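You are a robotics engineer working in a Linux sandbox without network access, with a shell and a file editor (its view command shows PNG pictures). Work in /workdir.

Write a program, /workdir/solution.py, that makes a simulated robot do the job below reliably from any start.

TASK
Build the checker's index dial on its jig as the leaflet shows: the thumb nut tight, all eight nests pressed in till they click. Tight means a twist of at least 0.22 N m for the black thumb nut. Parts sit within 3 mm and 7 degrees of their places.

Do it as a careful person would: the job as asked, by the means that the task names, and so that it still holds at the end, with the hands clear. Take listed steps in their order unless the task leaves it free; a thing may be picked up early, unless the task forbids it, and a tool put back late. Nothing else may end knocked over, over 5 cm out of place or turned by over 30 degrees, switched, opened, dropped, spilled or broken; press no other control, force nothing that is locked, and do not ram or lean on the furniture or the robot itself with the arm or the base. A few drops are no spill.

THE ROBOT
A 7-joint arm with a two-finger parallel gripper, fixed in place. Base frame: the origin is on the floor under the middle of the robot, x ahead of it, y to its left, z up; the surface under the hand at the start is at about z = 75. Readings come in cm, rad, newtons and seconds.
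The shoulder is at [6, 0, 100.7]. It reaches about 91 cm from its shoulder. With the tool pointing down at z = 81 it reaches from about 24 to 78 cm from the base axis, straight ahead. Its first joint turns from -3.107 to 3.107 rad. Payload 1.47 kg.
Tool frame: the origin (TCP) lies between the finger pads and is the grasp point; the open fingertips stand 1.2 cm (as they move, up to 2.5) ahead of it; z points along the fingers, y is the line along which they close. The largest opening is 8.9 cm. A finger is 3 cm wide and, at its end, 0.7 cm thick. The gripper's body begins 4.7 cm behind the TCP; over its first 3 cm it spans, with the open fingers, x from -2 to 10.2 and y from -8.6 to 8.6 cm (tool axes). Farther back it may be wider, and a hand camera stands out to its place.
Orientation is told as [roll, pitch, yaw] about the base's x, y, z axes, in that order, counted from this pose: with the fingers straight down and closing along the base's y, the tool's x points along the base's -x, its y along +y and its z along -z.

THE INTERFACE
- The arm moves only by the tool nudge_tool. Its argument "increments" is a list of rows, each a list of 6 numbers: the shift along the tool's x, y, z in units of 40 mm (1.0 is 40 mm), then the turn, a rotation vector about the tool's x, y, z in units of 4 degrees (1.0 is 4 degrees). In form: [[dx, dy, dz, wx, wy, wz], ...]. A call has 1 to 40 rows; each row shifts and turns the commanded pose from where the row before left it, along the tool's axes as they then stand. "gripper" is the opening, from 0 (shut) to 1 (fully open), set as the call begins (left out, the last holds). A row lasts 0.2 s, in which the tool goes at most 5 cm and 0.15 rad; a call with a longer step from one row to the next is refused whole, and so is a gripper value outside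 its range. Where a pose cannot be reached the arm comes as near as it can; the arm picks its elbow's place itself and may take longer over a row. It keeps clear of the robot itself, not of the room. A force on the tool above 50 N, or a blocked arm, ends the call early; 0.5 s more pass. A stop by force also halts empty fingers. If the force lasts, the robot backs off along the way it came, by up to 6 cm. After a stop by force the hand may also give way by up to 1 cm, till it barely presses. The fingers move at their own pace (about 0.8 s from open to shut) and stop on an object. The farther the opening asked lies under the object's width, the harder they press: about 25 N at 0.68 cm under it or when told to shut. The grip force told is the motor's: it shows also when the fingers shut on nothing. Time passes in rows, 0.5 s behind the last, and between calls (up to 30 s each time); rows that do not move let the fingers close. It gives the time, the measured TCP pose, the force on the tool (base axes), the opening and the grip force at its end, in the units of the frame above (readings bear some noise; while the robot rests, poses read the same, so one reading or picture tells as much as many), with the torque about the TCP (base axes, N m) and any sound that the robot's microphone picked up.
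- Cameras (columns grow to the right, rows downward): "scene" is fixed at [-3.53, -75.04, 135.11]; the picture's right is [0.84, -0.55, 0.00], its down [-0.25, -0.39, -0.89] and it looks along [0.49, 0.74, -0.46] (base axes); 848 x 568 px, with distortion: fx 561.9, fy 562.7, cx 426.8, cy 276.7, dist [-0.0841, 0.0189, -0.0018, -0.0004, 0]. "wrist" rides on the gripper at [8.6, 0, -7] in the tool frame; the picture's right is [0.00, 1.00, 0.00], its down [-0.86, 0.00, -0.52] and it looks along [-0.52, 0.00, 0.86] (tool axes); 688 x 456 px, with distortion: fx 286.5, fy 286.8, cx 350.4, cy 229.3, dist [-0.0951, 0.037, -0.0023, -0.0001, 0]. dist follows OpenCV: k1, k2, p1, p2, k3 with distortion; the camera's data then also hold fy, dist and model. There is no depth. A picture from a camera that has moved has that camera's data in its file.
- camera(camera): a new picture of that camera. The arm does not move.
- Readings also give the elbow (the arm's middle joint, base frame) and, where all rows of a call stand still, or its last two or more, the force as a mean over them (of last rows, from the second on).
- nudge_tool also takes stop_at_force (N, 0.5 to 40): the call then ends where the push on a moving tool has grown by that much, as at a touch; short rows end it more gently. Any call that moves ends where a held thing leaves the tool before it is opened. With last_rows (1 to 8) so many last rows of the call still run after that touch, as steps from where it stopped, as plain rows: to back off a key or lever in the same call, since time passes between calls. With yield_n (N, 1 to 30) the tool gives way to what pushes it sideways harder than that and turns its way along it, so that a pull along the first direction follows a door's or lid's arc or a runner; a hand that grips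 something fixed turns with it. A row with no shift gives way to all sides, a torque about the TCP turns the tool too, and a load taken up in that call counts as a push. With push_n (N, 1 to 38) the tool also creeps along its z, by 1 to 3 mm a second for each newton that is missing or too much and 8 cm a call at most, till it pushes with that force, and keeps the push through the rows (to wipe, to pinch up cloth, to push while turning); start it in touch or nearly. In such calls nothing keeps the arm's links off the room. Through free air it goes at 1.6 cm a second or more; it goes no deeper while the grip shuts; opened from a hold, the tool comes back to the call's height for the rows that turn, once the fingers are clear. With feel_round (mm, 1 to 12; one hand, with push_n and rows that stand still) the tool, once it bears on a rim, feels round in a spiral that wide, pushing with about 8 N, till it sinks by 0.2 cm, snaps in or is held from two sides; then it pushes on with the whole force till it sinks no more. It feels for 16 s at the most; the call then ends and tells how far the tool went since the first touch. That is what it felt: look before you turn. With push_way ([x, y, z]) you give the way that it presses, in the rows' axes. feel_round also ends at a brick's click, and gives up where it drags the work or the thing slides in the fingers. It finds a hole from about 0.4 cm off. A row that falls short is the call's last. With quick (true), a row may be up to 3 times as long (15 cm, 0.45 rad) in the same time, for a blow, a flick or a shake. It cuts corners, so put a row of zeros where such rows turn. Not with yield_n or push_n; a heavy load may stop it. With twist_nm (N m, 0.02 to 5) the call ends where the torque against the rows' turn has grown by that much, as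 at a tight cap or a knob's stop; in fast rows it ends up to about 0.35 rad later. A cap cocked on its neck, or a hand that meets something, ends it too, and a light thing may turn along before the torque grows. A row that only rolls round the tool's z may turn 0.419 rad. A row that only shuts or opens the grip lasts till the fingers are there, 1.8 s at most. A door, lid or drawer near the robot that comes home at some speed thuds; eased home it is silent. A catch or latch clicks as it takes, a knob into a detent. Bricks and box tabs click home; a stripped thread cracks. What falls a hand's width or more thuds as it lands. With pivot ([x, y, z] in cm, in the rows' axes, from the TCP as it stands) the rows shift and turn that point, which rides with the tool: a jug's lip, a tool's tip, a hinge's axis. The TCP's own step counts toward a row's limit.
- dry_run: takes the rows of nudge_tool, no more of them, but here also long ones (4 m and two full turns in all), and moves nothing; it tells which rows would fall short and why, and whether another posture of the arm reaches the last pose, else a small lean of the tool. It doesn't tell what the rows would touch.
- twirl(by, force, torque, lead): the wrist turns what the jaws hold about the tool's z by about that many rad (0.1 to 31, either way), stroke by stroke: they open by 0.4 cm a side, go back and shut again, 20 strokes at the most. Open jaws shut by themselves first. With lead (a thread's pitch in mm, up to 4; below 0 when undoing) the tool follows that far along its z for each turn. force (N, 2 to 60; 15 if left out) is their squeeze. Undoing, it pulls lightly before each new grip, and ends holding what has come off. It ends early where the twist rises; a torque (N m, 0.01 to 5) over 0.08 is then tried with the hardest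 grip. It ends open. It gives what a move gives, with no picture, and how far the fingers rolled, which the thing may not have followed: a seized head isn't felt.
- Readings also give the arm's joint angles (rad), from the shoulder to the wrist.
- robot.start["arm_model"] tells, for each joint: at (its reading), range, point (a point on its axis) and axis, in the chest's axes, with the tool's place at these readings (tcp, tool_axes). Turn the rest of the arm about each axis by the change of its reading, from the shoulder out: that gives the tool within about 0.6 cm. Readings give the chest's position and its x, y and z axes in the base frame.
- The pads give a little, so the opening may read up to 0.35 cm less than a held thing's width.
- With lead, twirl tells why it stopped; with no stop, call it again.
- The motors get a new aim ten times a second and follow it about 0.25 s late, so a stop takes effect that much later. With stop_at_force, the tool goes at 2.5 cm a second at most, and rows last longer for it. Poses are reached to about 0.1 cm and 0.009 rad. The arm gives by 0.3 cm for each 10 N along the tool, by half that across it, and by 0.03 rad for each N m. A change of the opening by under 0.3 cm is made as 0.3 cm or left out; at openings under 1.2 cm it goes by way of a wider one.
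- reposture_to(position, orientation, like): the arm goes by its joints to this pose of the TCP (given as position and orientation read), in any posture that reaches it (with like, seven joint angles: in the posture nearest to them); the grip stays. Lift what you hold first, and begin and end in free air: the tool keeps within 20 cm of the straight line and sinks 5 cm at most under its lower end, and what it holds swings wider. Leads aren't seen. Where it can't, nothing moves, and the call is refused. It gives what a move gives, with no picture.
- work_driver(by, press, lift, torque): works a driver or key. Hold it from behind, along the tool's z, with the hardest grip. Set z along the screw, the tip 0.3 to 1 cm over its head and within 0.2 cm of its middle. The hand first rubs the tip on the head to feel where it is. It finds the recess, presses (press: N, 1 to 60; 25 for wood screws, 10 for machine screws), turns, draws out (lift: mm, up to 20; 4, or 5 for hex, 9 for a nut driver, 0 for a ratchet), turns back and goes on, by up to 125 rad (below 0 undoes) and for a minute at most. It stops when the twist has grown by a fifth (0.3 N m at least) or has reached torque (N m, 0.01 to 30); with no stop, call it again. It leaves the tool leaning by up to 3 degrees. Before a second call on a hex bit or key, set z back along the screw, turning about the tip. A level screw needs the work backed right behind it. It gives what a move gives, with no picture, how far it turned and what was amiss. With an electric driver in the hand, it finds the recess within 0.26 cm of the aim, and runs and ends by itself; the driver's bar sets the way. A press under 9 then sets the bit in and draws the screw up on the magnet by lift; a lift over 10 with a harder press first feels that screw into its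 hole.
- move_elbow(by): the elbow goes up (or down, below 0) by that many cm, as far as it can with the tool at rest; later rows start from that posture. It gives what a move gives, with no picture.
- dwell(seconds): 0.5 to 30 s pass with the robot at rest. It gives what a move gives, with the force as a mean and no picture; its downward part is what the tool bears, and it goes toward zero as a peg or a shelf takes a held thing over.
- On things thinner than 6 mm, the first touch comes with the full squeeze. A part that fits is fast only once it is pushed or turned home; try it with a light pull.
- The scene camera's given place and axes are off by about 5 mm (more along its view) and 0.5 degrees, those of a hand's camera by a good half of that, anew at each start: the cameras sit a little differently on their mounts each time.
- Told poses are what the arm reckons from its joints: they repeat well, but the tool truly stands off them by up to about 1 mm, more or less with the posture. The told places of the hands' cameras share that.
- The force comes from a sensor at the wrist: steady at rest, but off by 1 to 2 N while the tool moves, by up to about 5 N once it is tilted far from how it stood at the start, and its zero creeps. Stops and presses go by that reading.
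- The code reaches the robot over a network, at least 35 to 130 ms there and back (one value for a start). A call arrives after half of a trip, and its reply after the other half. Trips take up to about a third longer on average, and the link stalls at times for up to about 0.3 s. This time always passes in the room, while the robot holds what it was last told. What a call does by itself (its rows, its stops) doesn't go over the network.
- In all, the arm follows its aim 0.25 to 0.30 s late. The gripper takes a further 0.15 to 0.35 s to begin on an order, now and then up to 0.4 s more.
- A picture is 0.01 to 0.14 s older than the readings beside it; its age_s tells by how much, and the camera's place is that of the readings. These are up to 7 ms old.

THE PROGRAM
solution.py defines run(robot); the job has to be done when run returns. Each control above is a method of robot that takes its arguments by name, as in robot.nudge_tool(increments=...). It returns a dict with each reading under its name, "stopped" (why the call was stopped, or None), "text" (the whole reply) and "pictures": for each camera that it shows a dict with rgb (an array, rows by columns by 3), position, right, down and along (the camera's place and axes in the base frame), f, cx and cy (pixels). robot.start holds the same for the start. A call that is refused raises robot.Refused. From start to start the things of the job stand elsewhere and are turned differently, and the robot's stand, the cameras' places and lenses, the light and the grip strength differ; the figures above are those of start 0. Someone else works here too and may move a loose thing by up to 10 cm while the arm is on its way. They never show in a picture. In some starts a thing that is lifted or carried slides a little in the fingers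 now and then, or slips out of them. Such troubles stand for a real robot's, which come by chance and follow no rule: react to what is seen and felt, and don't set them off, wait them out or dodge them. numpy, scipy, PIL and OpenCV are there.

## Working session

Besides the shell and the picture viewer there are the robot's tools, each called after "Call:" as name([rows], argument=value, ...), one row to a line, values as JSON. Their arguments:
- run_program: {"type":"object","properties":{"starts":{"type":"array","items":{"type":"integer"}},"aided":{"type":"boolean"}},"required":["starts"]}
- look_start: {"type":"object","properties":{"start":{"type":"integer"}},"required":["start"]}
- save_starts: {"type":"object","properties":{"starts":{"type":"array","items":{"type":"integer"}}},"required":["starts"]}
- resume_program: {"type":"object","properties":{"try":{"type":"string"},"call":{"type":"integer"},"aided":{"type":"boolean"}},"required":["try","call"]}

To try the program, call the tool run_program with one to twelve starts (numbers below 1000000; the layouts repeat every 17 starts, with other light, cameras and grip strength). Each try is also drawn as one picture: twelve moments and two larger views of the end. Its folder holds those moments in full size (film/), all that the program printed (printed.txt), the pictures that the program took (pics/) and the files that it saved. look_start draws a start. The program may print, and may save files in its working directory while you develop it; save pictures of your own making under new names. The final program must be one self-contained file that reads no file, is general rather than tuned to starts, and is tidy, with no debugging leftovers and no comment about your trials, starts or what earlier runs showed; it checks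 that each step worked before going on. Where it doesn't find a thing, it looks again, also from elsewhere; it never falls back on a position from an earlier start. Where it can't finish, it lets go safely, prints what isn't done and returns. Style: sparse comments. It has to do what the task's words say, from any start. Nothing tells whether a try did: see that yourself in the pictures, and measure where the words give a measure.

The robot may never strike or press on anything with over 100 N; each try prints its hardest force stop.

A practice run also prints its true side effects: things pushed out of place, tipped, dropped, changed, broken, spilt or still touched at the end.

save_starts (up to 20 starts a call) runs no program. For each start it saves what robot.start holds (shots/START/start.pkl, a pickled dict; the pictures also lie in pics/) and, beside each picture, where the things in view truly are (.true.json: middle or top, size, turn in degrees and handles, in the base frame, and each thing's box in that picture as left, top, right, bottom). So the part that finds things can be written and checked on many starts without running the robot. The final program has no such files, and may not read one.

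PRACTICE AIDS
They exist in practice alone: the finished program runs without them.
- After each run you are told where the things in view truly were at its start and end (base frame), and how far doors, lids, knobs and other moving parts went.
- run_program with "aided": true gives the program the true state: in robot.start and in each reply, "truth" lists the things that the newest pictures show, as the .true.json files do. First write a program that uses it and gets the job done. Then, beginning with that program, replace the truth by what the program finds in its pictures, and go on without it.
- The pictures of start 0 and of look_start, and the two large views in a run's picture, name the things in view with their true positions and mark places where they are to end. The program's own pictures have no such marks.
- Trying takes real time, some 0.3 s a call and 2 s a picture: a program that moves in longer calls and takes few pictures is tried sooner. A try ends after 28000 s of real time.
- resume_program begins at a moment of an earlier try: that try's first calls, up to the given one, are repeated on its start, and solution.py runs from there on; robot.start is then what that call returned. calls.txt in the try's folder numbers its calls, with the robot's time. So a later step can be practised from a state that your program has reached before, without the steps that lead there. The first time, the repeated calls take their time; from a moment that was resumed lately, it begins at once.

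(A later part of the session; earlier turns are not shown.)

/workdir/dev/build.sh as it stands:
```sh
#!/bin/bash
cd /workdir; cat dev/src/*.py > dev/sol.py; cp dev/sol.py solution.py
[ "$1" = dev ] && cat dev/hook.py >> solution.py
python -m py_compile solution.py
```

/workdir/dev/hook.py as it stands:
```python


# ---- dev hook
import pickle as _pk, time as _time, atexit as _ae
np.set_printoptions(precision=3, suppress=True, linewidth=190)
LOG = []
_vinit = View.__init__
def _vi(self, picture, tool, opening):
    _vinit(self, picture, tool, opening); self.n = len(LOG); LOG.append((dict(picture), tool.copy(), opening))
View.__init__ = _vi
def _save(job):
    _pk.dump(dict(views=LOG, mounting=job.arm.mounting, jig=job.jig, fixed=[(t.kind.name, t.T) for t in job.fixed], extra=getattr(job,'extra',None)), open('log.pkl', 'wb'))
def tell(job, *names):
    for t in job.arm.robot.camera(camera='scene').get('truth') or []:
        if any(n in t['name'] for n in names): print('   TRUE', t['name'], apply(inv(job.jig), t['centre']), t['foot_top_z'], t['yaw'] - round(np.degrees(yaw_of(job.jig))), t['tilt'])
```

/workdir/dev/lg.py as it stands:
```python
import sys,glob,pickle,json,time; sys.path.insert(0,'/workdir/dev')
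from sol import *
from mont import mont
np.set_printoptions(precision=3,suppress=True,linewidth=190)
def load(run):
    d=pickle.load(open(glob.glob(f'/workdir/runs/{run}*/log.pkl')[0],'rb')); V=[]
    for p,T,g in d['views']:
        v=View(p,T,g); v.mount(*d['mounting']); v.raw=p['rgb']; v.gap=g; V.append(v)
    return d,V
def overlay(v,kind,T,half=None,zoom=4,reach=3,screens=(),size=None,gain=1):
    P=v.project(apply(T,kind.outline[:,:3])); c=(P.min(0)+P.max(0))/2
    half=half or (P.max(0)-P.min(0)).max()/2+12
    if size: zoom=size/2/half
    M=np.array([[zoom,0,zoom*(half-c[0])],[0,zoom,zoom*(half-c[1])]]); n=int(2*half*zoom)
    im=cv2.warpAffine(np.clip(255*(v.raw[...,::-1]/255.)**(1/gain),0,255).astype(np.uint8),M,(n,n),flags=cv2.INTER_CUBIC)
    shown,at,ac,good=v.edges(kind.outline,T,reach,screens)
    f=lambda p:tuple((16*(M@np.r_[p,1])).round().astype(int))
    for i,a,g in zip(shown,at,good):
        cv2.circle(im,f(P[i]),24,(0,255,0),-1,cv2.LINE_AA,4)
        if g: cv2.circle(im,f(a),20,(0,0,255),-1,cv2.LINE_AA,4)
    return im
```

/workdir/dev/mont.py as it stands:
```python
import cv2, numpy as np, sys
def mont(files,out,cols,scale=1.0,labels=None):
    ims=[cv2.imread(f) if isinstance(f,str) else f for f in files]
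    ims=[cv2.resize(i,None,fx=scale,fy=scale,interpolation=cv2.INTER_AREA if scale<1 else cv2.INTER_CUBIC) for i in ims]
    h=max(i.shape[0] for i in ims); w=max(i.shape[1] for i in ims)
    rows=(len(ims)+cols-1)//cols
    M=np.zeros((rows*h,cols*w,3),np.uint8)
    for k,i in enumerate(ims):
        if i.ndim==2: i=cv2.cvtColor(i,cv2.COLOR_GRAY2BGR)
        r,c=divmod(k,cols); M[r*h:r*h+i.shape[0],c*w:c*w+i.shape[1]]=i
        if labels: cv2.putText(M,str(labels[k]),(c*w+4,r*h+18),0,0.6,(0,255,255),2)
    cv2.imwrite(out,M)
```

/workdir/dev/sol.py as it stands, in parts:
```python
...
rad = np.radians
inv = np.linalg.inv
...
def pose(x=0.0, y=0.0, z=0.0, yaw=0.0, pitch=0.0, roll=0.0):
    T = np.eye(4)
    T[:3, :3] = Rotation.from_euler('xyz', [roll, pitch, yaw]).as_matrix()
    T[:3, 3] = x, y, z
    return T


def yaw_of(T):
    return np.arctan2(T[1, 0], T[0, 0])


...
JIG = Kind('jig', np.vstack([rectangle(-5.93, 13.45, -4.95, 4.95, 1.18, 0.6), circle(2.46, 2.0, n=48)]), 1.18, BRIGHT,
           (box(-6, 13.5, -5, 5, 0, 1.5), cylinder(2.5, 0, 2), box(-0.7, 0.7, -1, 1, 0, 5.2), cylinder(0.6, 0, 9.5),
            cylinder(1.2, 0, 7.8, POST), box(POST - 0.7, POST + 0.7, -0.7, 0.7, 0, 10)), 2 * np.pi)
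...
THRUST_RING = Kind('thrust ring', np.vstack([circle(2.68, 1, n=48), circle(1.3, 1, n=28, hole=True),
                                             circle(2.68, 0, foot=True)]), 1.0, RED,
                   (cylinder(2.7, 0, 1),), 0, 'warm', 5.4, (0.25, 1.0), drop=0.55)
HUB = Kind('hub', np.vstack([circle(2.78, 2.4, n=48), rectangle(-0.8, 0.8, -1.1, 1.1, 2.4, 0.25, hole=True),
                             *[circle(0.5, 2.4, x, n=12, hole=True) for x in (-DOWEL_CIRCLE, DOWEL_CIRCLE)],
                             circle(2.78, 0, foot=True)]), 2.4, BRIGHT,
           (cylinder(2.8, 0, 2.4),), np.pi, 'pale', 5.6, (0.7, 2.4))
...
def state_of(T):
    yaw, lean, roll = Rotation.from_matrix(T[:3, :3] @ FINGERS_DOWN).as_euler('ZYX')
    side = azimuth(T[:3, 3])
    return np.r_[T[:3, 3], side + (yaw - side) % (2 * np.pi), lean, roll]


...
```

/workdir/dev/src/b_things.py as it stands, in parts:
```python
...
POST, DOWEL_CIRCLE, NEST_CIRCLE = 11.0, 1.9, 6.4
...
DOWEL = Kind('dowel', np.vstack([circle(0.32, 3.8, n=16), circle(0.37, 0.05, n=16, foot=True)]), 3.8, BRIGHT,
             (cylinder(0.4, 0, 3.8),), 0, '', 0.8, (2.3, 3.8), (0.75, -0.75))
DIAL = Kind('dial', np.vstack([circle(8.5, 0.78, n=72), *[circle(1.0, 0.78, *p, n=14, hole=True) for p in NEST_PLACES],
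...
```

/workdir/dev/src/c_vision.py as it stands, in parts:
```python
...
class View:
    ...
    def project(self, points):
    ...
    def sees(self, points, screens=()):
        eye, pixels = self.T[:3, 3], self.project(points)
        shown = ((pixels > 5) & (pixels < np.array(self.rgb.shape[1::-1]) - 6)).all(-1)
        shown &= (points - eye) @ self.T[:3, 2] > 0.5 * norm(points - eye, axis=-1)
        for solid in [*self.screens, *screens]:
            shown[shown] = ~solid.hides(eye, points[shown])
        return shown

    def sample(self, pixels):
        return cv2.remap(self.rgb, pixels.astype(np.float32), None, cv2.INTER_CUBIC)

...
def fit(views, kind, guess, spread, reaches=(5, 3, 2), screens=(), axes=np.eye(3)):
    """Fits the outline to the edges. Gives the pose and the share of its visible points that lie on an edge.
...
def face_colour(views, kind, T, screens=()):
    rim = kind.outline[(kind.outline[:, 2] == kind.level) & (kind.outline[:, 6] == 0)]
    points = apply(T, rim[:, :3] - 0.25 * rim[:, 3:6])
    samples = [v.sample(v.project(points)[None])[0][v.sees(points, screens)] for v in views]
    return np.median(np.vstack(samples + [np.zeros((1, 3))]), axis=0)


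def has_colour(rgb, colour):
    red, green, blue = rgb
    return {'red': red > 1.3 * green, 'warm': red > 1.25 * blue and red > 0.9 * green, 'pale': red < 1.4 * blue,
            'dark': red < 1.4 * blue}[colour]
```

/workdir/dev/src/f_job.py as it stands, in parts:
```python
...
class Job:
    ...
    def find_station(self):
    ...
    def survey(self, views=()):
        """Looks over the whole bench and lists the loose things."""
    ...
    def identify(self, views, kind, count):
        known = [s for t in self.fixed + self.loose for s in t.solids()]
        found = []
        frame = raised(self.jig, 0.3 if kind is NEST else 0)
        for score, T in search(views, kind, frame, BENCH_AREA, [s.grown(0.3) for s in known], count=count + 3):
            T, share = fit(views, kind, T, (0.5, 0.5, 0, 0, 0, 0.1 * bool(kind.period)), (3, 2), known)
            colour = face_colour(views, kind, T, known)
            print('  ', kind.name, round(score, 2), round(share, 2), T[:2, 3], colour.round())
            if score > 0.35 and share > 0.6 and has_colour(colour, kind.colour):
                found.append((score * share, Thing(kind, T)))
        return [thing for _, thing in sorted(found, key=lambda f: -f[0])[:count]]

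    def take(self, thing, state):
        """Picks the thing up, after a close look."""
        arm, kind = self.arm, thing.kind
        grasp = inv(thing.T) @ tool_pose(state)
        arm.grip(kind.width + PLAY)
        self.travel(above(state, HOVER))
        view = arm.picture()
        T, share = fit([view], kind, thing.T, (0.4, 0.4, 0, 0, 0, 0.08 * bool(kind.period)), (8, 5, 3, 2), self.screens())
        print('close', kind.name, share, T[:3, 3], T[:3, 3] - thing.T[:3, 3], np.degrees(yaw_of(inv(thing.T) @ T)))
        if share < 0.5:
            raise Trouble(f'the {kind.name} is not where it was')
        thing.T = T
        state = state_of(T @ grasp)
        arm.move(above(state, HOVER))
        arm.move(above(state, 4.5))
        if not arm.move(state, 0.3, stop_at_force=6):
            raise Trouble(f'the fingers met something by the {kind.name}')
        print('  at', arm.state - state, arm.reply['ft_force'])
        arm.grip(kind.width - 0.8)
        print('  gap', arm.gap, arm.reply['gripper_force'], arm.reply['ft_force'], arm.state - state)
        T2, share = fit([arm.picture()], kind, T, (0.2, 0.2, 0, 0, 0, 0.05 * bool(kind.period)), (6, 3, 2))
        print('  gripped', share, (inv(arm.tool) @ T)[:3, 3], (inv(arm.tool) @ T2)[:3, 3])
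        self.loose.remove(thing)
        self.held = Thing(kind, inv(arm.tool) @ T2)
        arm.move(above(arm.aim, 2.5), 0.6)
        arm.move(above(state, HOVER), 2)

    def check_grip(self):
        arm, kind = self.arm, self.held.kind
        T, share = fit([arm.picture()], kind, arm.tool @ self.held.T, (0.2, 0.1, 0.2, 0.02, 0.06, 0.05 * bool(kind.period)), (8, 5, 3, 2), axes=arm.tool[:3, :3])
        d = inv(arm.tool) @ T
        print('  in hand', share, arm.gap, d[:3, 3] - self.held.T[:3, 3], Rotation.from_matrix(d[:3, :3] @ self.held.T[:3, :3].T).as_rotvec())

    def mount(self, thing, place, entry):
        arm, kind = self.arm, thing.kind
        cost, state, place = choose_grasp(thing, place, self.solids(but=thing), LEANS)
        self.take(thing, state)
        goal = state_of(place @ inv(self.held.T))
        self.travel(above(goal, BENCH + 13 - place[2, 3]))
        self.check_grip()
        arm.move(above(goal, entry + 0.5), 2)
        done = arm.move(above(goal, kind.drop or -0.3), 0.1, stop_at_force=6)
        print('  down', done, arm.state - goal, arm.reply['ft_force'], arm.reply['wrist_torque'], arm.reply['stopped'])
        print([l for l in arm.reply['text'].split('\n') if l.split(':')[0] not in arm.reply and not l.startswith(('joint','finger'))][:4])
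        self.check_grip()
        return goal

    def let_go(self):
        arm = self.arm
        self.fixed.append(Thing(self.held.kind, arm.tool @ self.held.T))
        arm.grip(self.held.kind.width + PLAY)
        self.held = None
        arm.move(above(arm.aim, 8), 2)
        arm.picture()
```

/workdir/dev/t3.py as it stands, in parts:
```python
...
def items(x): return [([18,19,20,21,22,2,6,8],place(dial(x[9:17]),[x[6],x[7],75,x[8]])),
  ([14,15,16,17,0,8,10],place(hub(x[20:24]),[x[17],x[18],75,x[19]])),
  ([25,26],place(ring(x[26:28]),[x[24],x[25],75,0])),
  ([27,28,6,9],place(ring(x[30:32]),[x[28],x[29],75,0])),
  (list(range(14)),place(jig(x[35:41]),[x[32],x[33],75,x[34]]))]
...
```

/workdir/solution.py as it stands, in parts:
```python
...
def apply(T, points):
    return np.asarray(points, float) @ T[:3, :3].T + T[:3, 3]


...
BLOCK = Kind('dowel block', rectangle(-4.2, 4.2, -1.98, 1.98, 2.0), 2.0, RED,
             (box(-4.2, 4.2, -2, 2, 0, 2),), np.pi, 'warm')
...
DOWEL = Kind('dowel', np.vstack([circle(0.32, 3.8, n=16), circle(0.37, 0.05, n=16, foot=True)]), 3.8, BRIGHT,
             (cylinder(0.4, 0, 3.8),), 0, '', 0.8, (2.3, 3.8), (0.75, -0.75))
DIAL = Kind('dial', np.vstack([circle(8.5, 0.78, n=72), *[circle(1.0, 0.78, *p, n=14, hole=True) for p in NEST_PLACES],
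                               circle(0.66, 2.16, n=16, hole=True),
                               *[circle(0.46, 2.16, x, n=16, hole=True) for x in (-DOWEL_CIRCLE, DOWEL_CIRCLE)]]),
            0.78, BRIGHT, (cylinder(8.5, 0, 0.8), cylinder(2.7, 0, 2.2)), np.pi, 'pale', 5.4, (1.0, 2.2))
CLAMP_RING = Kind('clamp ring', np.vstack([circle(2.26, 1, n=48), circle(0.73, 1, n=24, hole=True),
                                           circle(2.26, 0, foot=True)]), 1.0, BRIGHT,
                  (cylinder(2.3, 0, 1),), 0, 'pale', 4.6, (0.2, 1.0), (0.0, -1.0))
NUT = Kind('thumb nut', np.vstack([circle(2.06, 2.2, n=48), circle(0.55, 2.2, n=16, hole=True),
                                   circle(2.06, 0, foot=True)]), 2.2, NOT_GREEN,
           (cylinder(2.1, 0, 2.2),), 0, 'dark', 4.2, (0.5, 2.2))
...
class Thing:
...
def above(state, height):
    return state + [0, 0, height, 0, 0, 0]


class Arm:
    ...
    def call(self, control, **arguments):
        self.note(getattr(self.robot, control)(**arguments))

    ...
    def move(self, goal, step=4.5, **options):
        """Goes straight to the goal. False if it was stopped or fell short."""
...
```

View /workdir/dev/m1.png

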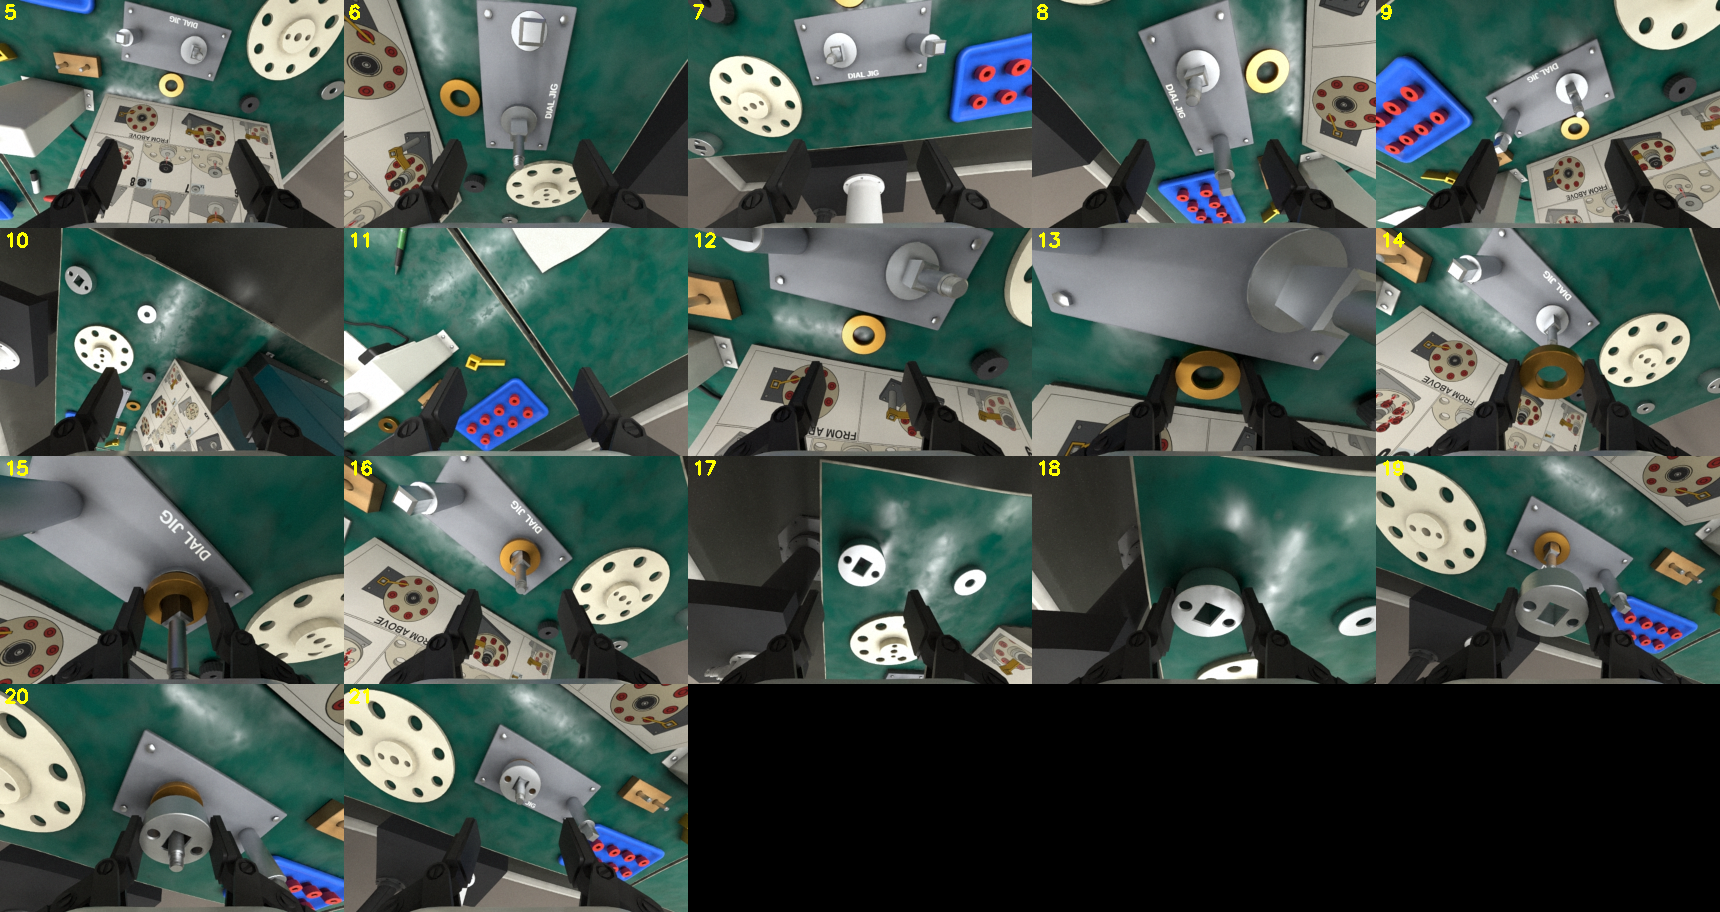

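```bash
cd /workdir; python - <<'E'
import sys; sys.path.insert(0,'dev')
from lg import *
d,V=load('010_start9')
ims=[]
for n,k,z in ((13,THRUST_RING,2.46),(14,THRUST_RING,2.46),(18,HUB,2.9),(19,HUB,2.9)):
    v=V[n]; g=v.tool@pose(0,0,z)@np.diag([-1.,1,-1,1])
    if k is HUB: g=max((fit([v],k,g@pose(yaw=a),(.2,.1,0,0,0,.2),(8,5,3),axes=v.tool[:3,:3]) for a in rad(np.arange(0,180,15))),key=lambda f:f[1])[0]
    T,sh=fit([v],k,g,(.2,.1,.2,.02,.06,.05),(8,5,3,2),axes=v.tool[:3,:3]); print(n,sh,(inv(v.tool)@T)[:3,3])
    ims.append(overlay(v,k,T,size=560,gain=1.4))
ims+= [overlay(V[n],JIG,d['jig'],size=560) for n in (6,8)]
mont(ims,'dev/m1.png',3)
for v in V[5:10]+V[1:5]+[V[12],V[14],V[16],V[19],V[21]]:
    T,sh=fit([v],JIG,d['jig'],(.2,.2,0,0,0,.02),(3,2)); print(round(sh,2),(inv(d['jig'])@T)[:3,3],yaw_of(inv(d['jig'])@T).round(4),np.degrees(state_of(v.tool)[3:]).round())
E
```

```text
13 0.6621621621621622 [-0.118  0.055  2.528]
14 0.8648648648648649 [-0.275  0.036  2.645]
18 0.7924528301886793 [-0.002  0.049  2.906]
19 0.7547169811320755 [-0.064  0.048  2.963]
0.97 [-0.003  0.002  0.   ] 0.0005 [13.  0.  0.]
0.89 [0.02  0.011 0.   ] -0.0016 [94. -0.  0.]
0.92 [ 0.001 -0.004  0.   ] -0.0008 [173.   0.   0.]
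0.92 [-0.006 -0.01   0.   ] 0.0014 [254.   0.   0.]
0.94 [-0.01  0.01  0.  ] 0.0003 [333.  -0.  -0.]
0.93 [ 0.236 -0.08   0.   ] -0.0002 [-25.   0.   0.]
0.94 [ 0.176 -0.063  0.   ] 0.0014 [15. -0.  0.]
0.93 [ 0.179 -0.015  0.   ] -0.0027 [55.  0.  0.]
0.0 [0. 0. 0.] 0.0 [95.  0.  0.]
0.88 [-0.076 -0.003  0.   ] -0.0002 [15.  0.  0.]
0.83 [-0.018 -0.028  0.   ] 0.0001 [44.  0. -0.]
0.61 [-0.024 -0.013  0.   ] -0.0014 [45.  0. -0.]
0.58 [-0.047 -0.023  0.   ] 0.0023 [209.  -0.  -0.]
0.72 [-0.062 -0.01   0.   ] 0.0017 [209.  -0.   0.]
```

View /workdir/dev/m1.png

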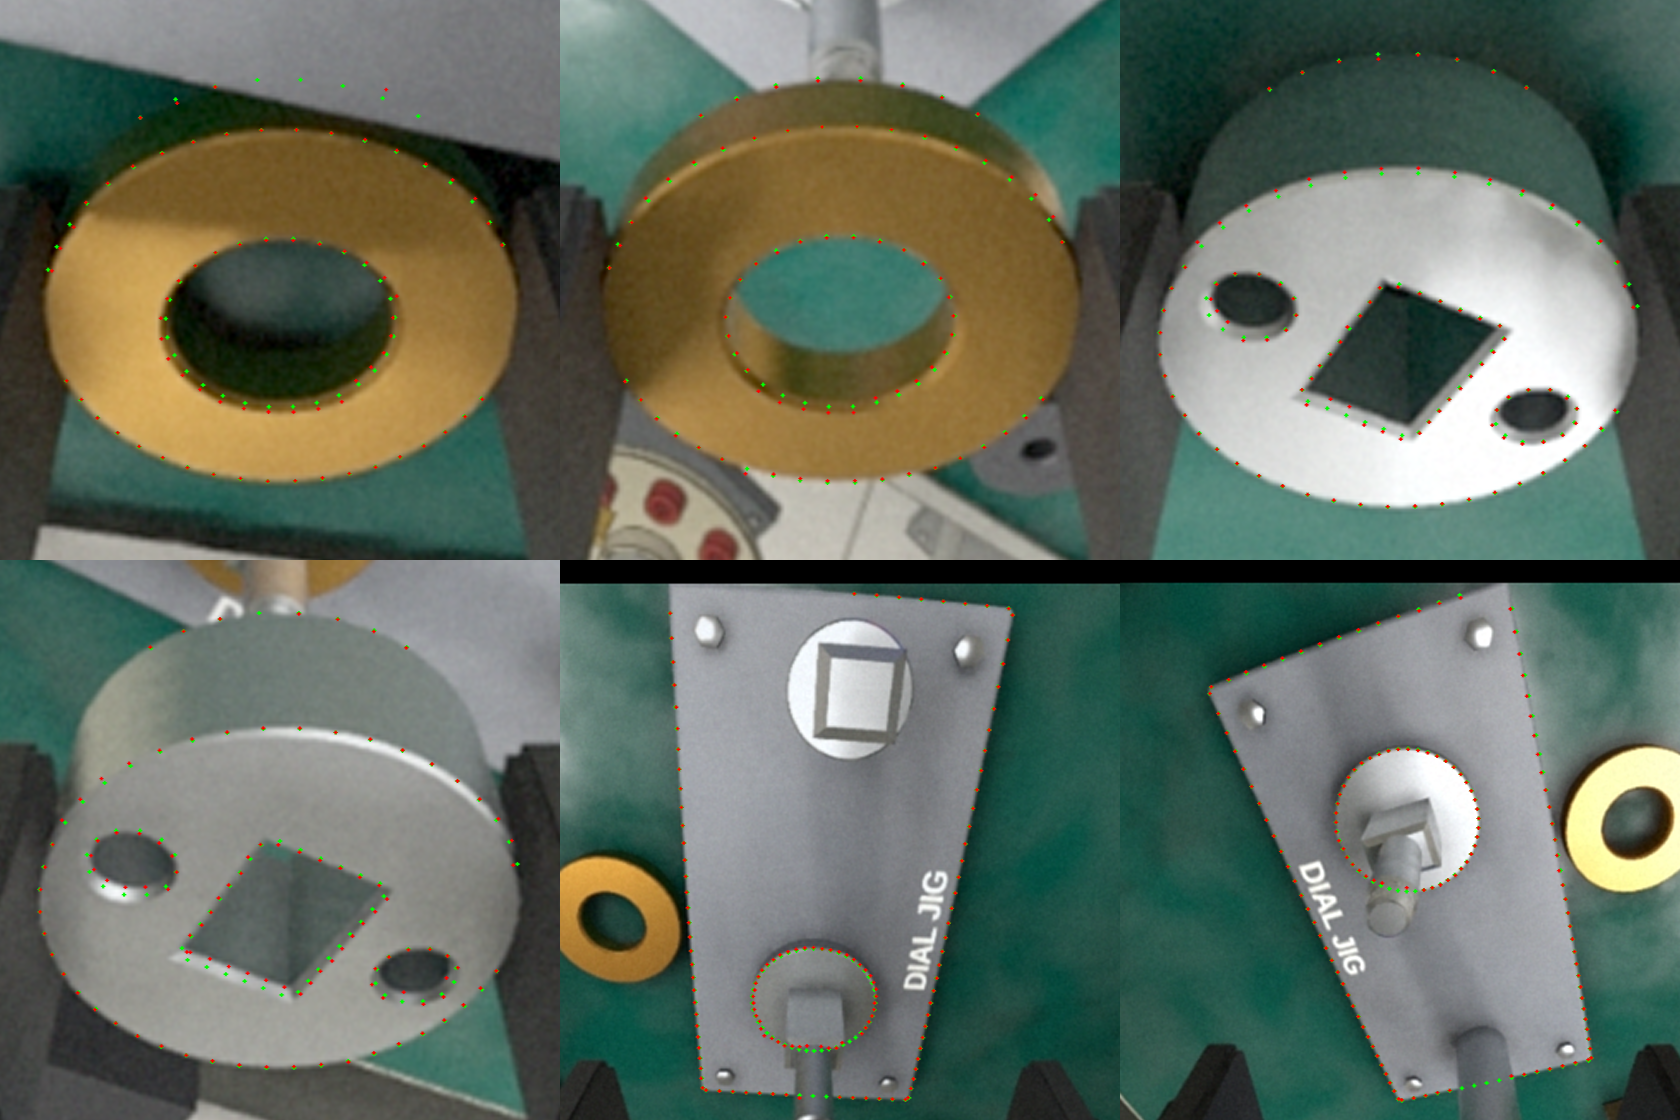

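```bash
cd /workdir && python - <<'E'
p='/workdir/dev/src/f_job.py'; s=open(p).read()
a=s.index("        done = arm.move(above(goal, kind.drop"); b=s.index("    def let_go")
s=s[:a]+'''        done = arm.move(above(goal, kind.drop or -0.3), 0.1, stop_at_force=6)
        print('  down', done, arm.state - goal, arm.reply['ft_force'], arm.reply['wrist_torque'])
        if arm.state[2] - goal[2] > kind.drop + 0.15:
            t = arm.reply['t']
            arm.call('nudge_tool', increments=[[0] * 6] * 3, push_n=10, feel_round=4)
            arm.aim = arm.state.copy()
            print('  felt', arm.state - goal, arm.reply['ft_force'], arm.reply['wrist_torque'], arm.reply['t'] - t)
            say(arm)
        self.check_grip()
        return goal

'''+s[b:]
s=s.replace("            print('  ', kind.name, round(score, 2), round(share, 2), T[:2, 3], colour.round())\n","")
s=s.replace("self.fixed.append(Thing(self.held.kind, arm.tool @ self.held.T))","self.fixed.append(Thing(self.held.kind, self.place))").replace("        self.take(thing, state)\n","        self.take(thing, state)\n        self.place = place\n")
s=s.replace("        self.held = Thing(kind, inv(arm.tool) @ T2)\n","        self.held = Thing(kind, inv(arm.tool) @ T2)\n        self.held.T[1, 3] = 0\n")
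open(p,'w').write(s)
E
cat >> dev/hook.py <<'E'
def say(arm):
    print('   SAY', {k: v for k, v in arm.reply.items() if k not in ('text','t','position','orientation','ft_force','wrist_torque','finger_gap','gripper_force','joint angles','elbow','chest position','chest axes','truth','pictures') and not k.startswith('joints') and v is not None},
          [l for l in arm.reply['text'].split('\n') if l.split(':')[0] not in arm.reply])
E
dev/build.sh dev; cat >> solution.py <<'E'
def run(robot):
    job=Job(robot); arm=job.arm
    try:
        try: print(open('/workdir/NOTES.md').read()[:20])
        except Exception as e: print(e)
        job.survey(job.find_station())
        one=lambda k:[t for t in job.loose if t.kind is k][0]
        job.mount(one(THRUST_RING),job.jig@pose(0,0,2),7.5); job.let_go(); tell(job,'bronze')
        job.mount(one(HUB),job.jig@pose(0,0,3),6.5); job.let_go(); tell(job,'hub')
        b=one(BLOCK)
        job.loose+=[Thing(DOWEL,b.T@pose(x,0,.5)) for x in (-2.2,2.2)]
        for x in (-1.9,1.9):
            job.mount(one(DOWEL),job.jig@pose(x,0,3.4),2.0); job.let_go(); tell(job,'dowel')
        job.mount(one(DIAL),job.jig@pose(0,0,5.4),4.1); job.let_go(); tell(job,'index')
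        job.mount(one(CLAMP_RING),job.jig@pose(0,0,7.6),1.9); job.let_go(); tell(job,'clamp')
        job.mount(one(NUT),job.jig@pose(0,0,9.3),0.5); tell(job,'nut')
    finally: _save(job)
E
```

```text
(no output)
```

Call:
run_program(starts=[9], aided=true)

```text
start 9: the program ran to its end; ended at 316 s after 178 calls; force stops 0; side effects: id knob is still touched; picture: runs/011_start9/film.png
truly, at the start (base frame, cm): bronze thrust ring middle [52.9, -3.5, 75.5], turned -93.0 degrees; dial hub middle [29.3, 34.9, 76.2], turned -23.0 degrees; index dial middle [37.8, 17.0, 76.1], turned -79.0 degrees; steel clamp ring middle [45.2, 33.5, 75.5], turned 3.0 degrees; steel dowel middle [52.4, -21.0, 77.4], turned -85.0 degrees; steel dowel middle [52.7, -25.4, 77.4], turned -85.0 degrees; yellow reject gate middle [51.7, -40.3, 76.0], turned 29.0 degrees; red nest middle [33.4, -24.8, 76.3], turned -86.0 degrees; red nest middle [33.8, -30.0, 76.3], turned -86.0 degrees; red nest middle [34.2, -35.2, 76.3], turned -86.0 degrees; red nest middle [34.6, -40.4, 76.3], turned -86.0 degrees; red nest middle [38.8, -24.4, 76.3], turned -86.0 degrees; red nest middle [39.2, -29.6, 76.3], turned -86.0 degrees; red nest middle [39.6, -34.8, 76.3], turned -86.0 degrees; red nest middle [40.0, -40.0, 76.3], turned -86.0 degrees; black thumb nut middle [52.8, 15.0, 76.1], turned 75.0 degrees
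truly, at the end (base frame, cm): bronze thrust ring middle [44.8, -1.0, 77.5], turned -61.0 degrees; index dial middle [44.8, -1.0, 82.9], turned -48.0 degrees; steel clamp ring middle [44.9, -0.8, 84.5], turned 1.0 degrees; yellow reject gate middle [51.7, -40.3, 76.0], turned 29.0 degrees; red nest middle [33.4, -24.8, 76.3], turned -86.0 degrees; red nest middle [33.8, -30.0, 76.3], turned -86.0 degrees; red nest middle [34.2, -35.2, 76.3], turned -86.0 degrees; red nest middle [34.6, -40.4, 76.3], turned -86.0 degrees; red nest middle [38.8, -24.4, 76.3], turned -86.0 degrees; red nest middle [39.2, -29.6, 76.3], turned -86.0 degrees; red nest middle [39.6, -34.8, 76.3], turned -86.0 degrees; red nest middle [40.0, -40.0, 76.3], turned -86.0 degrees; black thumb nut middle [45.0, -0.9, 86.1], turned 31.0 degrees; leaflet middle [67.3, 3.3, 88.3], turned -89.0 degrees; dowel holder middle [52.5, -23.2, 75.9], turned -85.0 degrees; nest tray middle [36.7, -32.4, 75.7], turned -86.0 degrees
3, -2.3] [-0.03, 0.03, 0.02] 7.599999999999994
   SAY {'stopped': 'stopped in row 3: it sank and bears again, or is held from two sides; the commanded pose is now the measured one', 'mean force': [-0.83, 1.19, 5.43], 'the tool went since the first touch': [-0.12, 0.07, 0.01], 'stopped in row 3': 'it sank and bears again, or is held from two sides; the commanded pose is now the measured one'} []
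  in hand 0.7711442786069652 5.51 [-0.004  0.029  0.048] [0.001 0.    0.   ]
   TRUE index dial [-0.035 -0.012  7.9  ] [81.7, 84.1] 44.0 0
close clamp ring 0.9736842105263158 [45.241 33.488 75.   ] [-0.002  0.055  0.   ] -7.459043966113837e-20
  at [ 0.039  0.042 -0.049 -0.001  0.     0.   ] [-0.3, 0.6, 0.5]
  gap 4.61 27.2 [-0.2, 0.4, 0.3] [ 0.029  0.052 -0.039 -0.001  0.     0.002]
  gripped 0.7948717948717948 [-0.052 -0.033  2.52 ] [-0.079  0.027  2.52 ]
  in hand 0.8701298701298701 4.61 [-0.073  0.001  0.055] [ 0.012 -0.02   0.   ]
  down False [ 0.212  0.026  1.4    0.     0.    -0.002] [-0.1, 0.5, 0.3] [-0.07, 0.01, 0.01]
  felt [-0.218 -0.064  1.35  -0.009  0.004  0.028] [-0.6, -0.3, 1.0] [-0.03, -0.05, 0.01] 7.300000000000011
   SAY {'stopped': 'stopped in row 3: it sank and bears again, or is held from two sides; the commanded pose is now the measured one', 'mean force': [-0.61, -0.16, 6.73], 'the tool went since the first touch': [-0.41, -0.13, -0.03], 'stopped in row 3': 'it sank and bears again, or is held from two sides; the commanded pose is now the measured one'} []
  in hand 0.8846153846153846 4.61 [-0.075  0.017 -0.006] [ 0.003  0.005 -0.   ]
   TRUE steel clamp ring [ 0.065 -0.212  9.5  ] [84.0, 85.0] 92.0 1
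close thumb nut 0.8405797101449275 [52.773 15.008 75.   ] [-0.022  0.041  0.   ] -7.459043966113837e-20
  at [-0.023 -0.018  0.003 -0.002  0.    -0.001] [-0.1, -0.3, -0.2]
  gap 4.21 27.0 [0.1, 0.2, 0.1] [-0.033  0.022 -0.017 -0.002  0.    -0.001]
  gripped 0.6666666666666666 [-0.038 -0.01   2.89 ] [-0.13   0.058  2.89 ]
  in hand 0.7101449275362319 4.21 [-0.     0.038 -0.035] [-0.005  0.005  0.   ]
  down False [ 0.12  -0.019  0.7    0.     0.    -0.001] [-0.2, 0.0, 0.7] [0.0, -0.05, 0.0]
  felt [ 0.22   0.041  0.65   0.002 -0.002  0.001] [-2.1, -0.8, 9.5] [-0.04, 0.04, 0.0] 17.099999999999966
   SAY {'mean force': [-0.57, 0.06, 7.78], 'the tool went since the first touch': [0.02, 0.08, -0.03]} []
  in hand 0.6376811594202898 4.21 [ 0.284  0.123 -0.19 ] [-0.024  0.021 -0.   ]
   TRUE black thumb nut [-0.135  0.187 11.1  ] [85.0, 87.2] 121.0 0
```

```bash
cd /workdir; cat runs/011_start9/printed.txt | head -52
```

```text
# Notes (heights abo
furniture 0.8802742958068848 0.8173032999038696 [-4.  12.6] [28.2 13.4]
calibrated (array([-0.028,  0.108,  0.276,  0.   ,  0.001,  0.   ]), array([-0.004,  0.038,  0.   ])) [44.812 -1.035] -1.5725876163315324 0.8785714285714286
furniture 0.8727818131446838 0.8018730282783508 [-3.8 13. ] [28.2 13.2]
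survey 94 [-35.046   7.6     1.   ] [ 49.69   39.87  102.13    5.171   0.     -0.002]
survey 21 [39.1 18.1  1. ] [ 53.52  -51.2    97.85    2.522   0.26   -0.002]
survey 3 [23.5 22.   1. ] None
survey 1 [-20.  10.   1.] None
close thrust ring 0.8641975308641975 [52.848 -3.546 75.   ] [0.    0.047 0.   ] -7.459043966113837e-20
  at [ 0.012  0.006  0.003 -0.003  0.     0.   ] [0.4, 0.5, -0.4]
  gap 5.25 27.4 [0.2, 0.3, -0.1] [ 0.012 -0.014  0.013 -0.004 -0.007  0.005]
  gripped 0.64 [0.025 0.004 2.5  ] [0.049 0.024 2.5  ]
  in hand 0.8533333333333334 5.25 [-0.242  0.03   0.189] [ 0.005 -0.037 -0.   ]
  down True [ 0.067  0.022  0.51   0.002 -0.002 -0.002] [-0.1, -0.2, -1.8] [0.03, -0.03, 0.01]
  in hand 0.7066666666666667 5.25 [0.002 0.034 0.002] [ 0.004 -0.008 -0.   ]
   TRUE bronze thrust ring [-0.035 -0.012  2.5  ] [77.0, 78.0] 29.0 0
close hub 0.8490566037735849 [29.306 34.858 75.   ] [-0.081  0.019  0.   ] -0.3245052080075626
  at [-0.066  0.052  0.029  0.002 -0.003  0.   ] [-0.2, -0.1, -0.1]
  gap 5.6 27.8 [0.4, 0.3, 0.4] [-0.046  0.022  0.029  0.002 -0.003  0.   ]
  gripped 0.7264150943396226 [0.007 0.051 2.93 ] [-0.011  0.043  2.93 ]
  in hand 0.8018867924528302 5.6 [-0.111  0.038  0.047] [ 0.011 -0.015  0.013]
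  down False [0.018 0.045 0.01  0.001 0.    0.   ] [-0.2, 0.1, 0.7] [-0.07, -0.01, 0.0]
  in hand 0.6792452830188679 5.6 [-0.058  0.005  0.057] [ 0.014 -0.012 -0.001]
   TRUE dial hub [-0.035 -0.012  4.2  ] [78.0, 80.4] 0.0 0
close dowel 0.875 [ 52.423 -20.963  75.5  ] [0.232 0.042 0.   ] -2.742201314663496e-16
  at [ 0.002 -0.026 -0.021  0.     0.003  0.002] [-0.4, 0.2, -0.2]
  gap 0.81 28.1 [-0.4, 0.2, -0.2] [ 0.012  0.004 -0.031  0.     0.002  0.002]
  gripped 0.6111111111111112 [0.382 0.003 5.075] [ 0.363 -0.067  5.072]
  in hand 0.9 0.81 [-0.13   0.025  0.331] [-0.011  0.04  -0.   ]
  down False [ 0.092 -0.002  1.82   0.002 -0.001 -0.   ] [-0.5, 0.5, 0.7] [-0.03, 0.03, 0.0]
  felt [-0.008 -0.022 -0.43  -0.003 -0.011 -0.002] [0.0, 0.5, 0.1] [0.03, 0.03, 0.01] 4.200000000000017
   SAY {'stopped': 'stopped in row 3: it sank and bears again, or is held from two sides; the commanded pose is now the measured one', 'mean force': [-1.44, 1.99, 4.71], 'the tool went since the first touch': [-0.14, -0.05, -2.21], 'stopped in row 3': 'it sank and bears again, or is held from two sides; the commanded pose is now the measured one'} []
  in hand 0.9444444444444444 0.81 [ 3.154  0.005 -3.484] [ 0.004  0.016 -0.   ]
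   TRUE steel dowel [-1.935 -0.016  4.9  ] [78.0, 81.8] 0.0 0
   TRUE steel dowel [24.351  7.931  2.4  ] [75.5, 79.3] 5.0 0
close dowel 0.6 [ 52.732 -25.339  75.5  ] [0.16  0.049 0.   ] -2.742201314663496e-16
  at [-0.06   0.016 -0.021 -0.003  0.002  0.002] [0.6, 0.2, -0.1]
  gap 0.81 27.6 [0.5, 0.1, -0.2] [-0.06   0.006 -0.011 -0.003  0.002  0.002]
  gripped 0.9444444444444444 [-0.43  -0.056  5.097] [-0.486  0.078  5.106]
  in hand 0.9 0.81 [-0.201 -0.056  0.349] [ 0.022  0.046 -0.   ]
  down True [ 0.077  0.139 -0.41   0.004  0.002 -0.001] [-0.2, 0.2, 0.4] [-0.01, 0.02, 0.01]
  in hand 0.7272727272727273 0.81 [-0.025 -0.007  0.16 ] [0.001 0.061 0.   ]
   TRUE steel dowel [1.865 0.091 4.9  ] [78.0, 81.8] 45.0 0
close dial 0.8577777777777778 [37.87  17.037 75.   ] [-0.003  0.046  0.   ] 0.10152784565526647
  at [ 0.04  -0.007  0.003 -0.002  0.004  0.003] [0.0, 0.0, 0.2]
  gap 5.51 26.3 [0.5, 0.5, 0.1] [ 0.03  -0.007  0.013 -0.003  0.004  0.003]
  gripped 0.7611940298507462 [-0.024 -0.039  3.25 ] [-0.054 -0.005  3.25 ]
  in hand 0.7860696517412935 5.51 [-0.039 -0.027  0.046] [-0.001 -0.003  0.   ]
  down False [ 0.017 -0.026  1.42   0.006  0.001  0.006] [-0.1, 0.5, -2.8] [-0.08, -0.03, 0.02]
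  felt [-0.093  0.034  1.42  -0.01  -0.002  0.021] [1.4, -0.3, -2.3] [-0.03, 0.03, 0.02] 7.599999999999994
   SAY {'stopped': 'stopped in row 3: it sank and bears again, or is held from two sides; the commanded pose is now the measured one', 'mean force': [-0.83, 1.19, 5.43], 'the tool went since the first touch': [-0.12, 0.07, 0.01], 'stopped in row 3': 'it sank and bears again, or is held from two sides; the commanded pose is now the measured one'} []
  in hand 0.7711442786069652 5.51 [-0.004  0.029  0.048] [0.001 0.    0.   ]
```

```bash
cd /workdir; python - <<'E'
import sys; sys.path.insert(0,'dev')
from lg import *
d,V=load('011_start9'); print(len(V))
g=lambda im:np.clip(255*(im/255.)**(1/1.3),0,255).astype(np.uint8)
mont([g(V[n].raw[130:400,215:485,::-1]) for n in (22,23,24,25,26,28,29,32,34,36,44,45)],'dev/m1.png',4,1.55,[22,23,24,25,26,28,29,32,34,36,44,45])
E
```

```text
46
```

View /workdir/dev/m1.png

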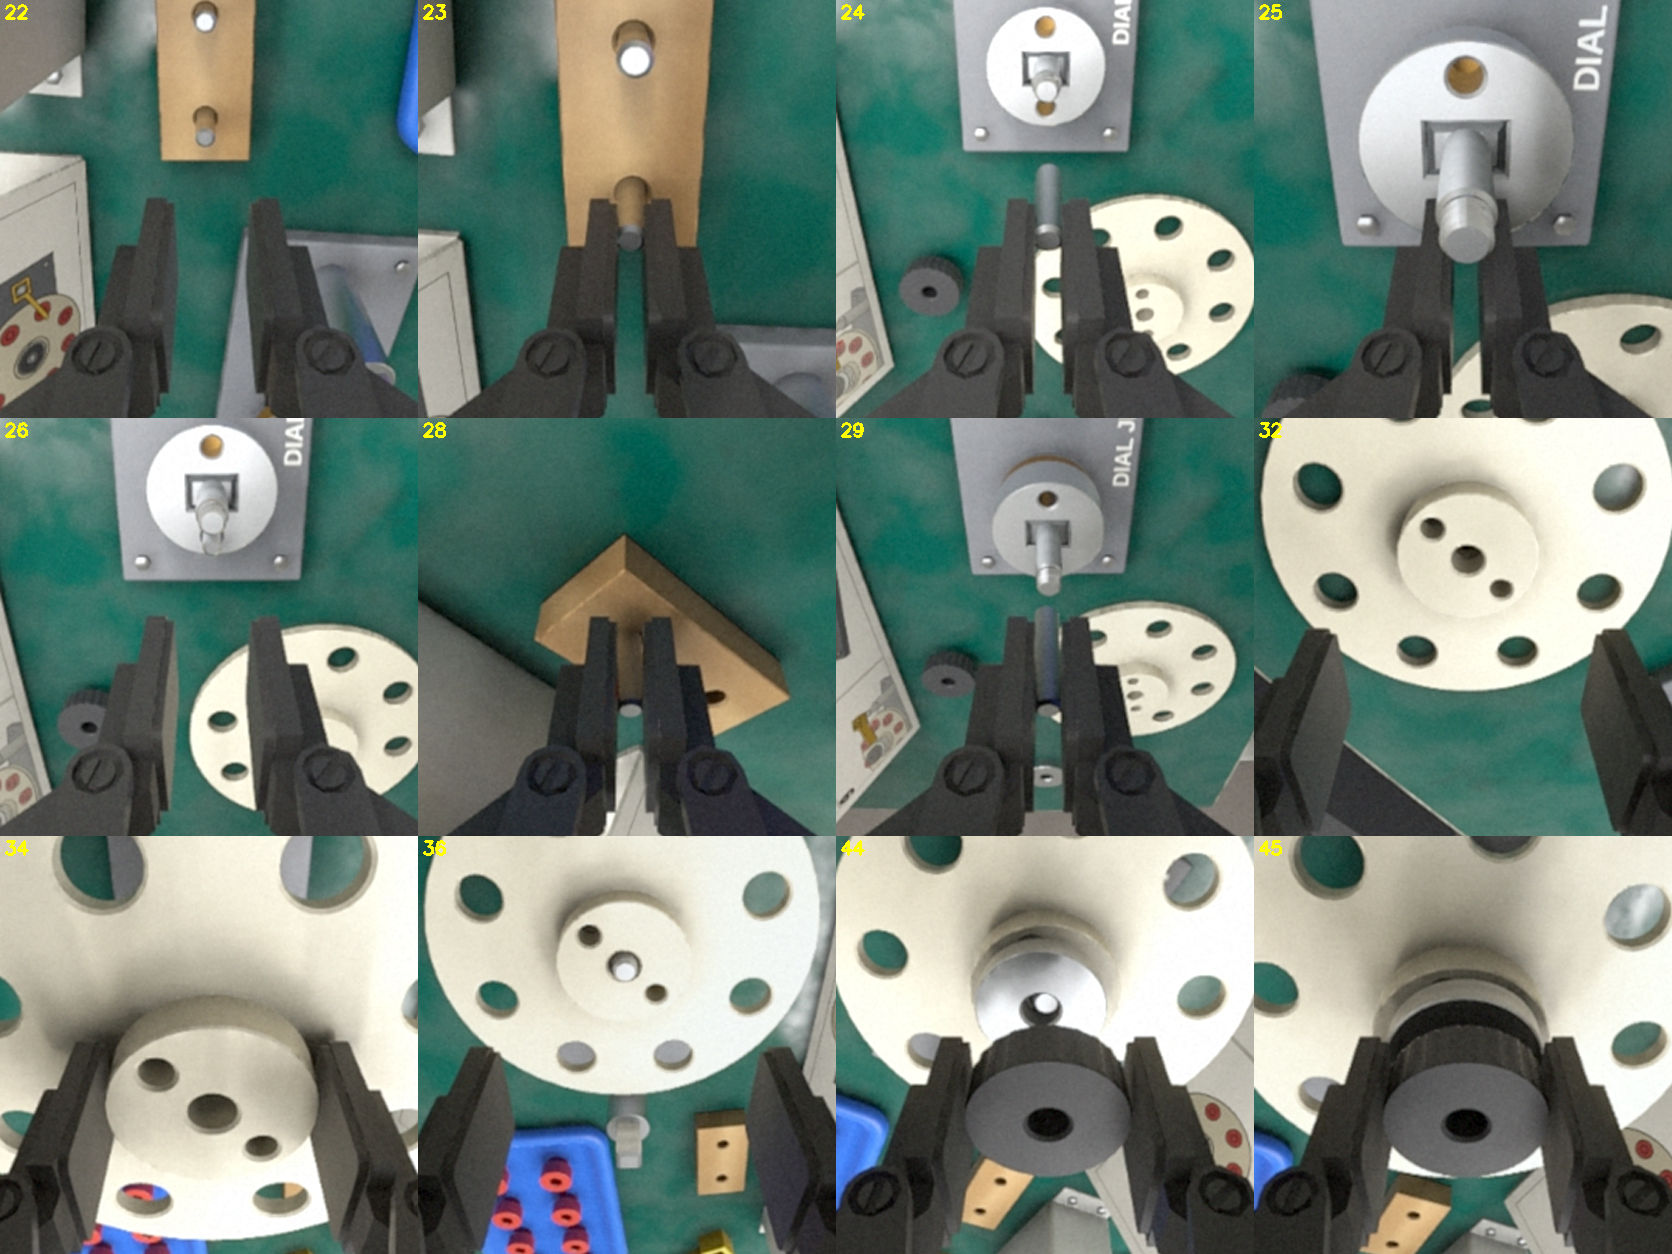

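```bash
cd /workdir
python - <<'E'
p='/workdir/dev/src/c_vision.py'; s=open(p).read()
s=s.replace('''def has_colour(''','''def dial_by_its_dowel_holes(views, T):
    """The nest holes repeat every 45 degrees; the dark dowel holes tell those turns apart."""
    turns = [T @ pose(yaw=yaw) for yaw in rad([0, 45, 90, 135])]
    holes = np.array([apply(turn, [(-DOWEL_CIRCLE, 0, 2.1), (DOWEL_CIRCLE, 0, 2.1)]) for turn in turns])
    light = sum(v.sample(v.project(holes)).sum((1, 2)) for v in views if v.sees(holes).all())
    return turns[np.argmin(light)]


def has_colour(''')
open(p,'w').write(s)
p='/workdir/dev/src/f_job.py'; s=open(p).read()
s=s.replace('''            colour = face_colour(views, kind, T, known)
''','''            colour = face_colour(views, kind, T, known)
            T = dial_by_its_dowel_holes(views, T) if kind is DIAL else T
''')
open(p,'w').write(s)
E
cat >> dev/hook.py <<'E'
import os as _os
_KINDS = {k.name: k for k in list(globals().values()) if isinstance(k, Kind)}
class _P(_pk.Pickler):
    def persistent_id(self, o):
        if isinstance(o, Kind): return ('kind', o.name)
        if type(o).__name__ == 'Robot': return ('robot',)
        if isinstance(o, (Thing, Job, Arm, View, Solid)) and False: return None
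def snap(job, tag):
    sys = __import__('sys'); m = type(sys)('solmod'); m.__dict__.update(globals()); sys.modules[Job.__module__] = m
    with open(f'snap_{tag}.pkl', 'wb') as f: _P(f).dump(job)
    print('SNAP', tag, job.arm.reply['t'])
def unsnap(robot, run, tag):
    class U(_pk.Unpickler):
        def persistent_load(self, p): return _KINDS[p[1]] if p[0] == 'kind' else robot
        def find_class(self, mod, name): return globals()[name] if name in ('Thing', 'Job', 'Arm', 'View', 'Solid') else super().find_class(mod, name)
    return U(open(f'/workdir/runs/{run}/snap_{tag}.pkl', 'rb')).load()
E
dev/build.sh dev; cat >> solution.py <<'E'
def run(robot):
    job=Job(robot); arm=job.arm
    try:
        snap(job,'test')
        job.survey(job.find_station())
        one=lambda k:[t for t in job.loose if t.kind is k][0]
        job.mount(one(THRUST_RING),job.jig@pose(0,0,2),7.5); job.let_go(); tell(job,'bronze')
        job.mount(one(HUB),job.jig@pose(0,0,3),6.5); job.let_go(); tell(job,'hub')
        b=one(BLOCK)
        job.loose+=[Thing(DOWEL,b.T@pose(x,0,.5)) for x in (-2.2,2.2)]
        for x in (-1.9,1.9):
            job.mount(one(DOWEL),job.jig@pose(x,0,3.0),2.4); job.let_go(); tell(job,'dowel')
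        job.mount(one(DIAL),job.jig@pose(0,0,5.4),4.1); job.let_go(); tell(job,'index')
        job.mount(one(CLAMP_RING),job.jig@pose(0,0,7.6),1.9); job.let_go(); tell(job,'clamp')
        snap(job,'clamp')
        job.mount(one(NUT),job.jig@pose(0,0,9.3),0.5); tell(job,'nut')
        snap(job,'nut')
    finally: _save(job)
E
sed -i 's/DOWEL = Kind(\(.*\)/DOWEL = Kind(\1/; s/0.8, (2.3, 3.8), (0.75, -0.75))/0.8, (2.65, 3.8), (0.75, -0.75))/' dev/src/b_things.py solution.py
```

```text
(no output)
```

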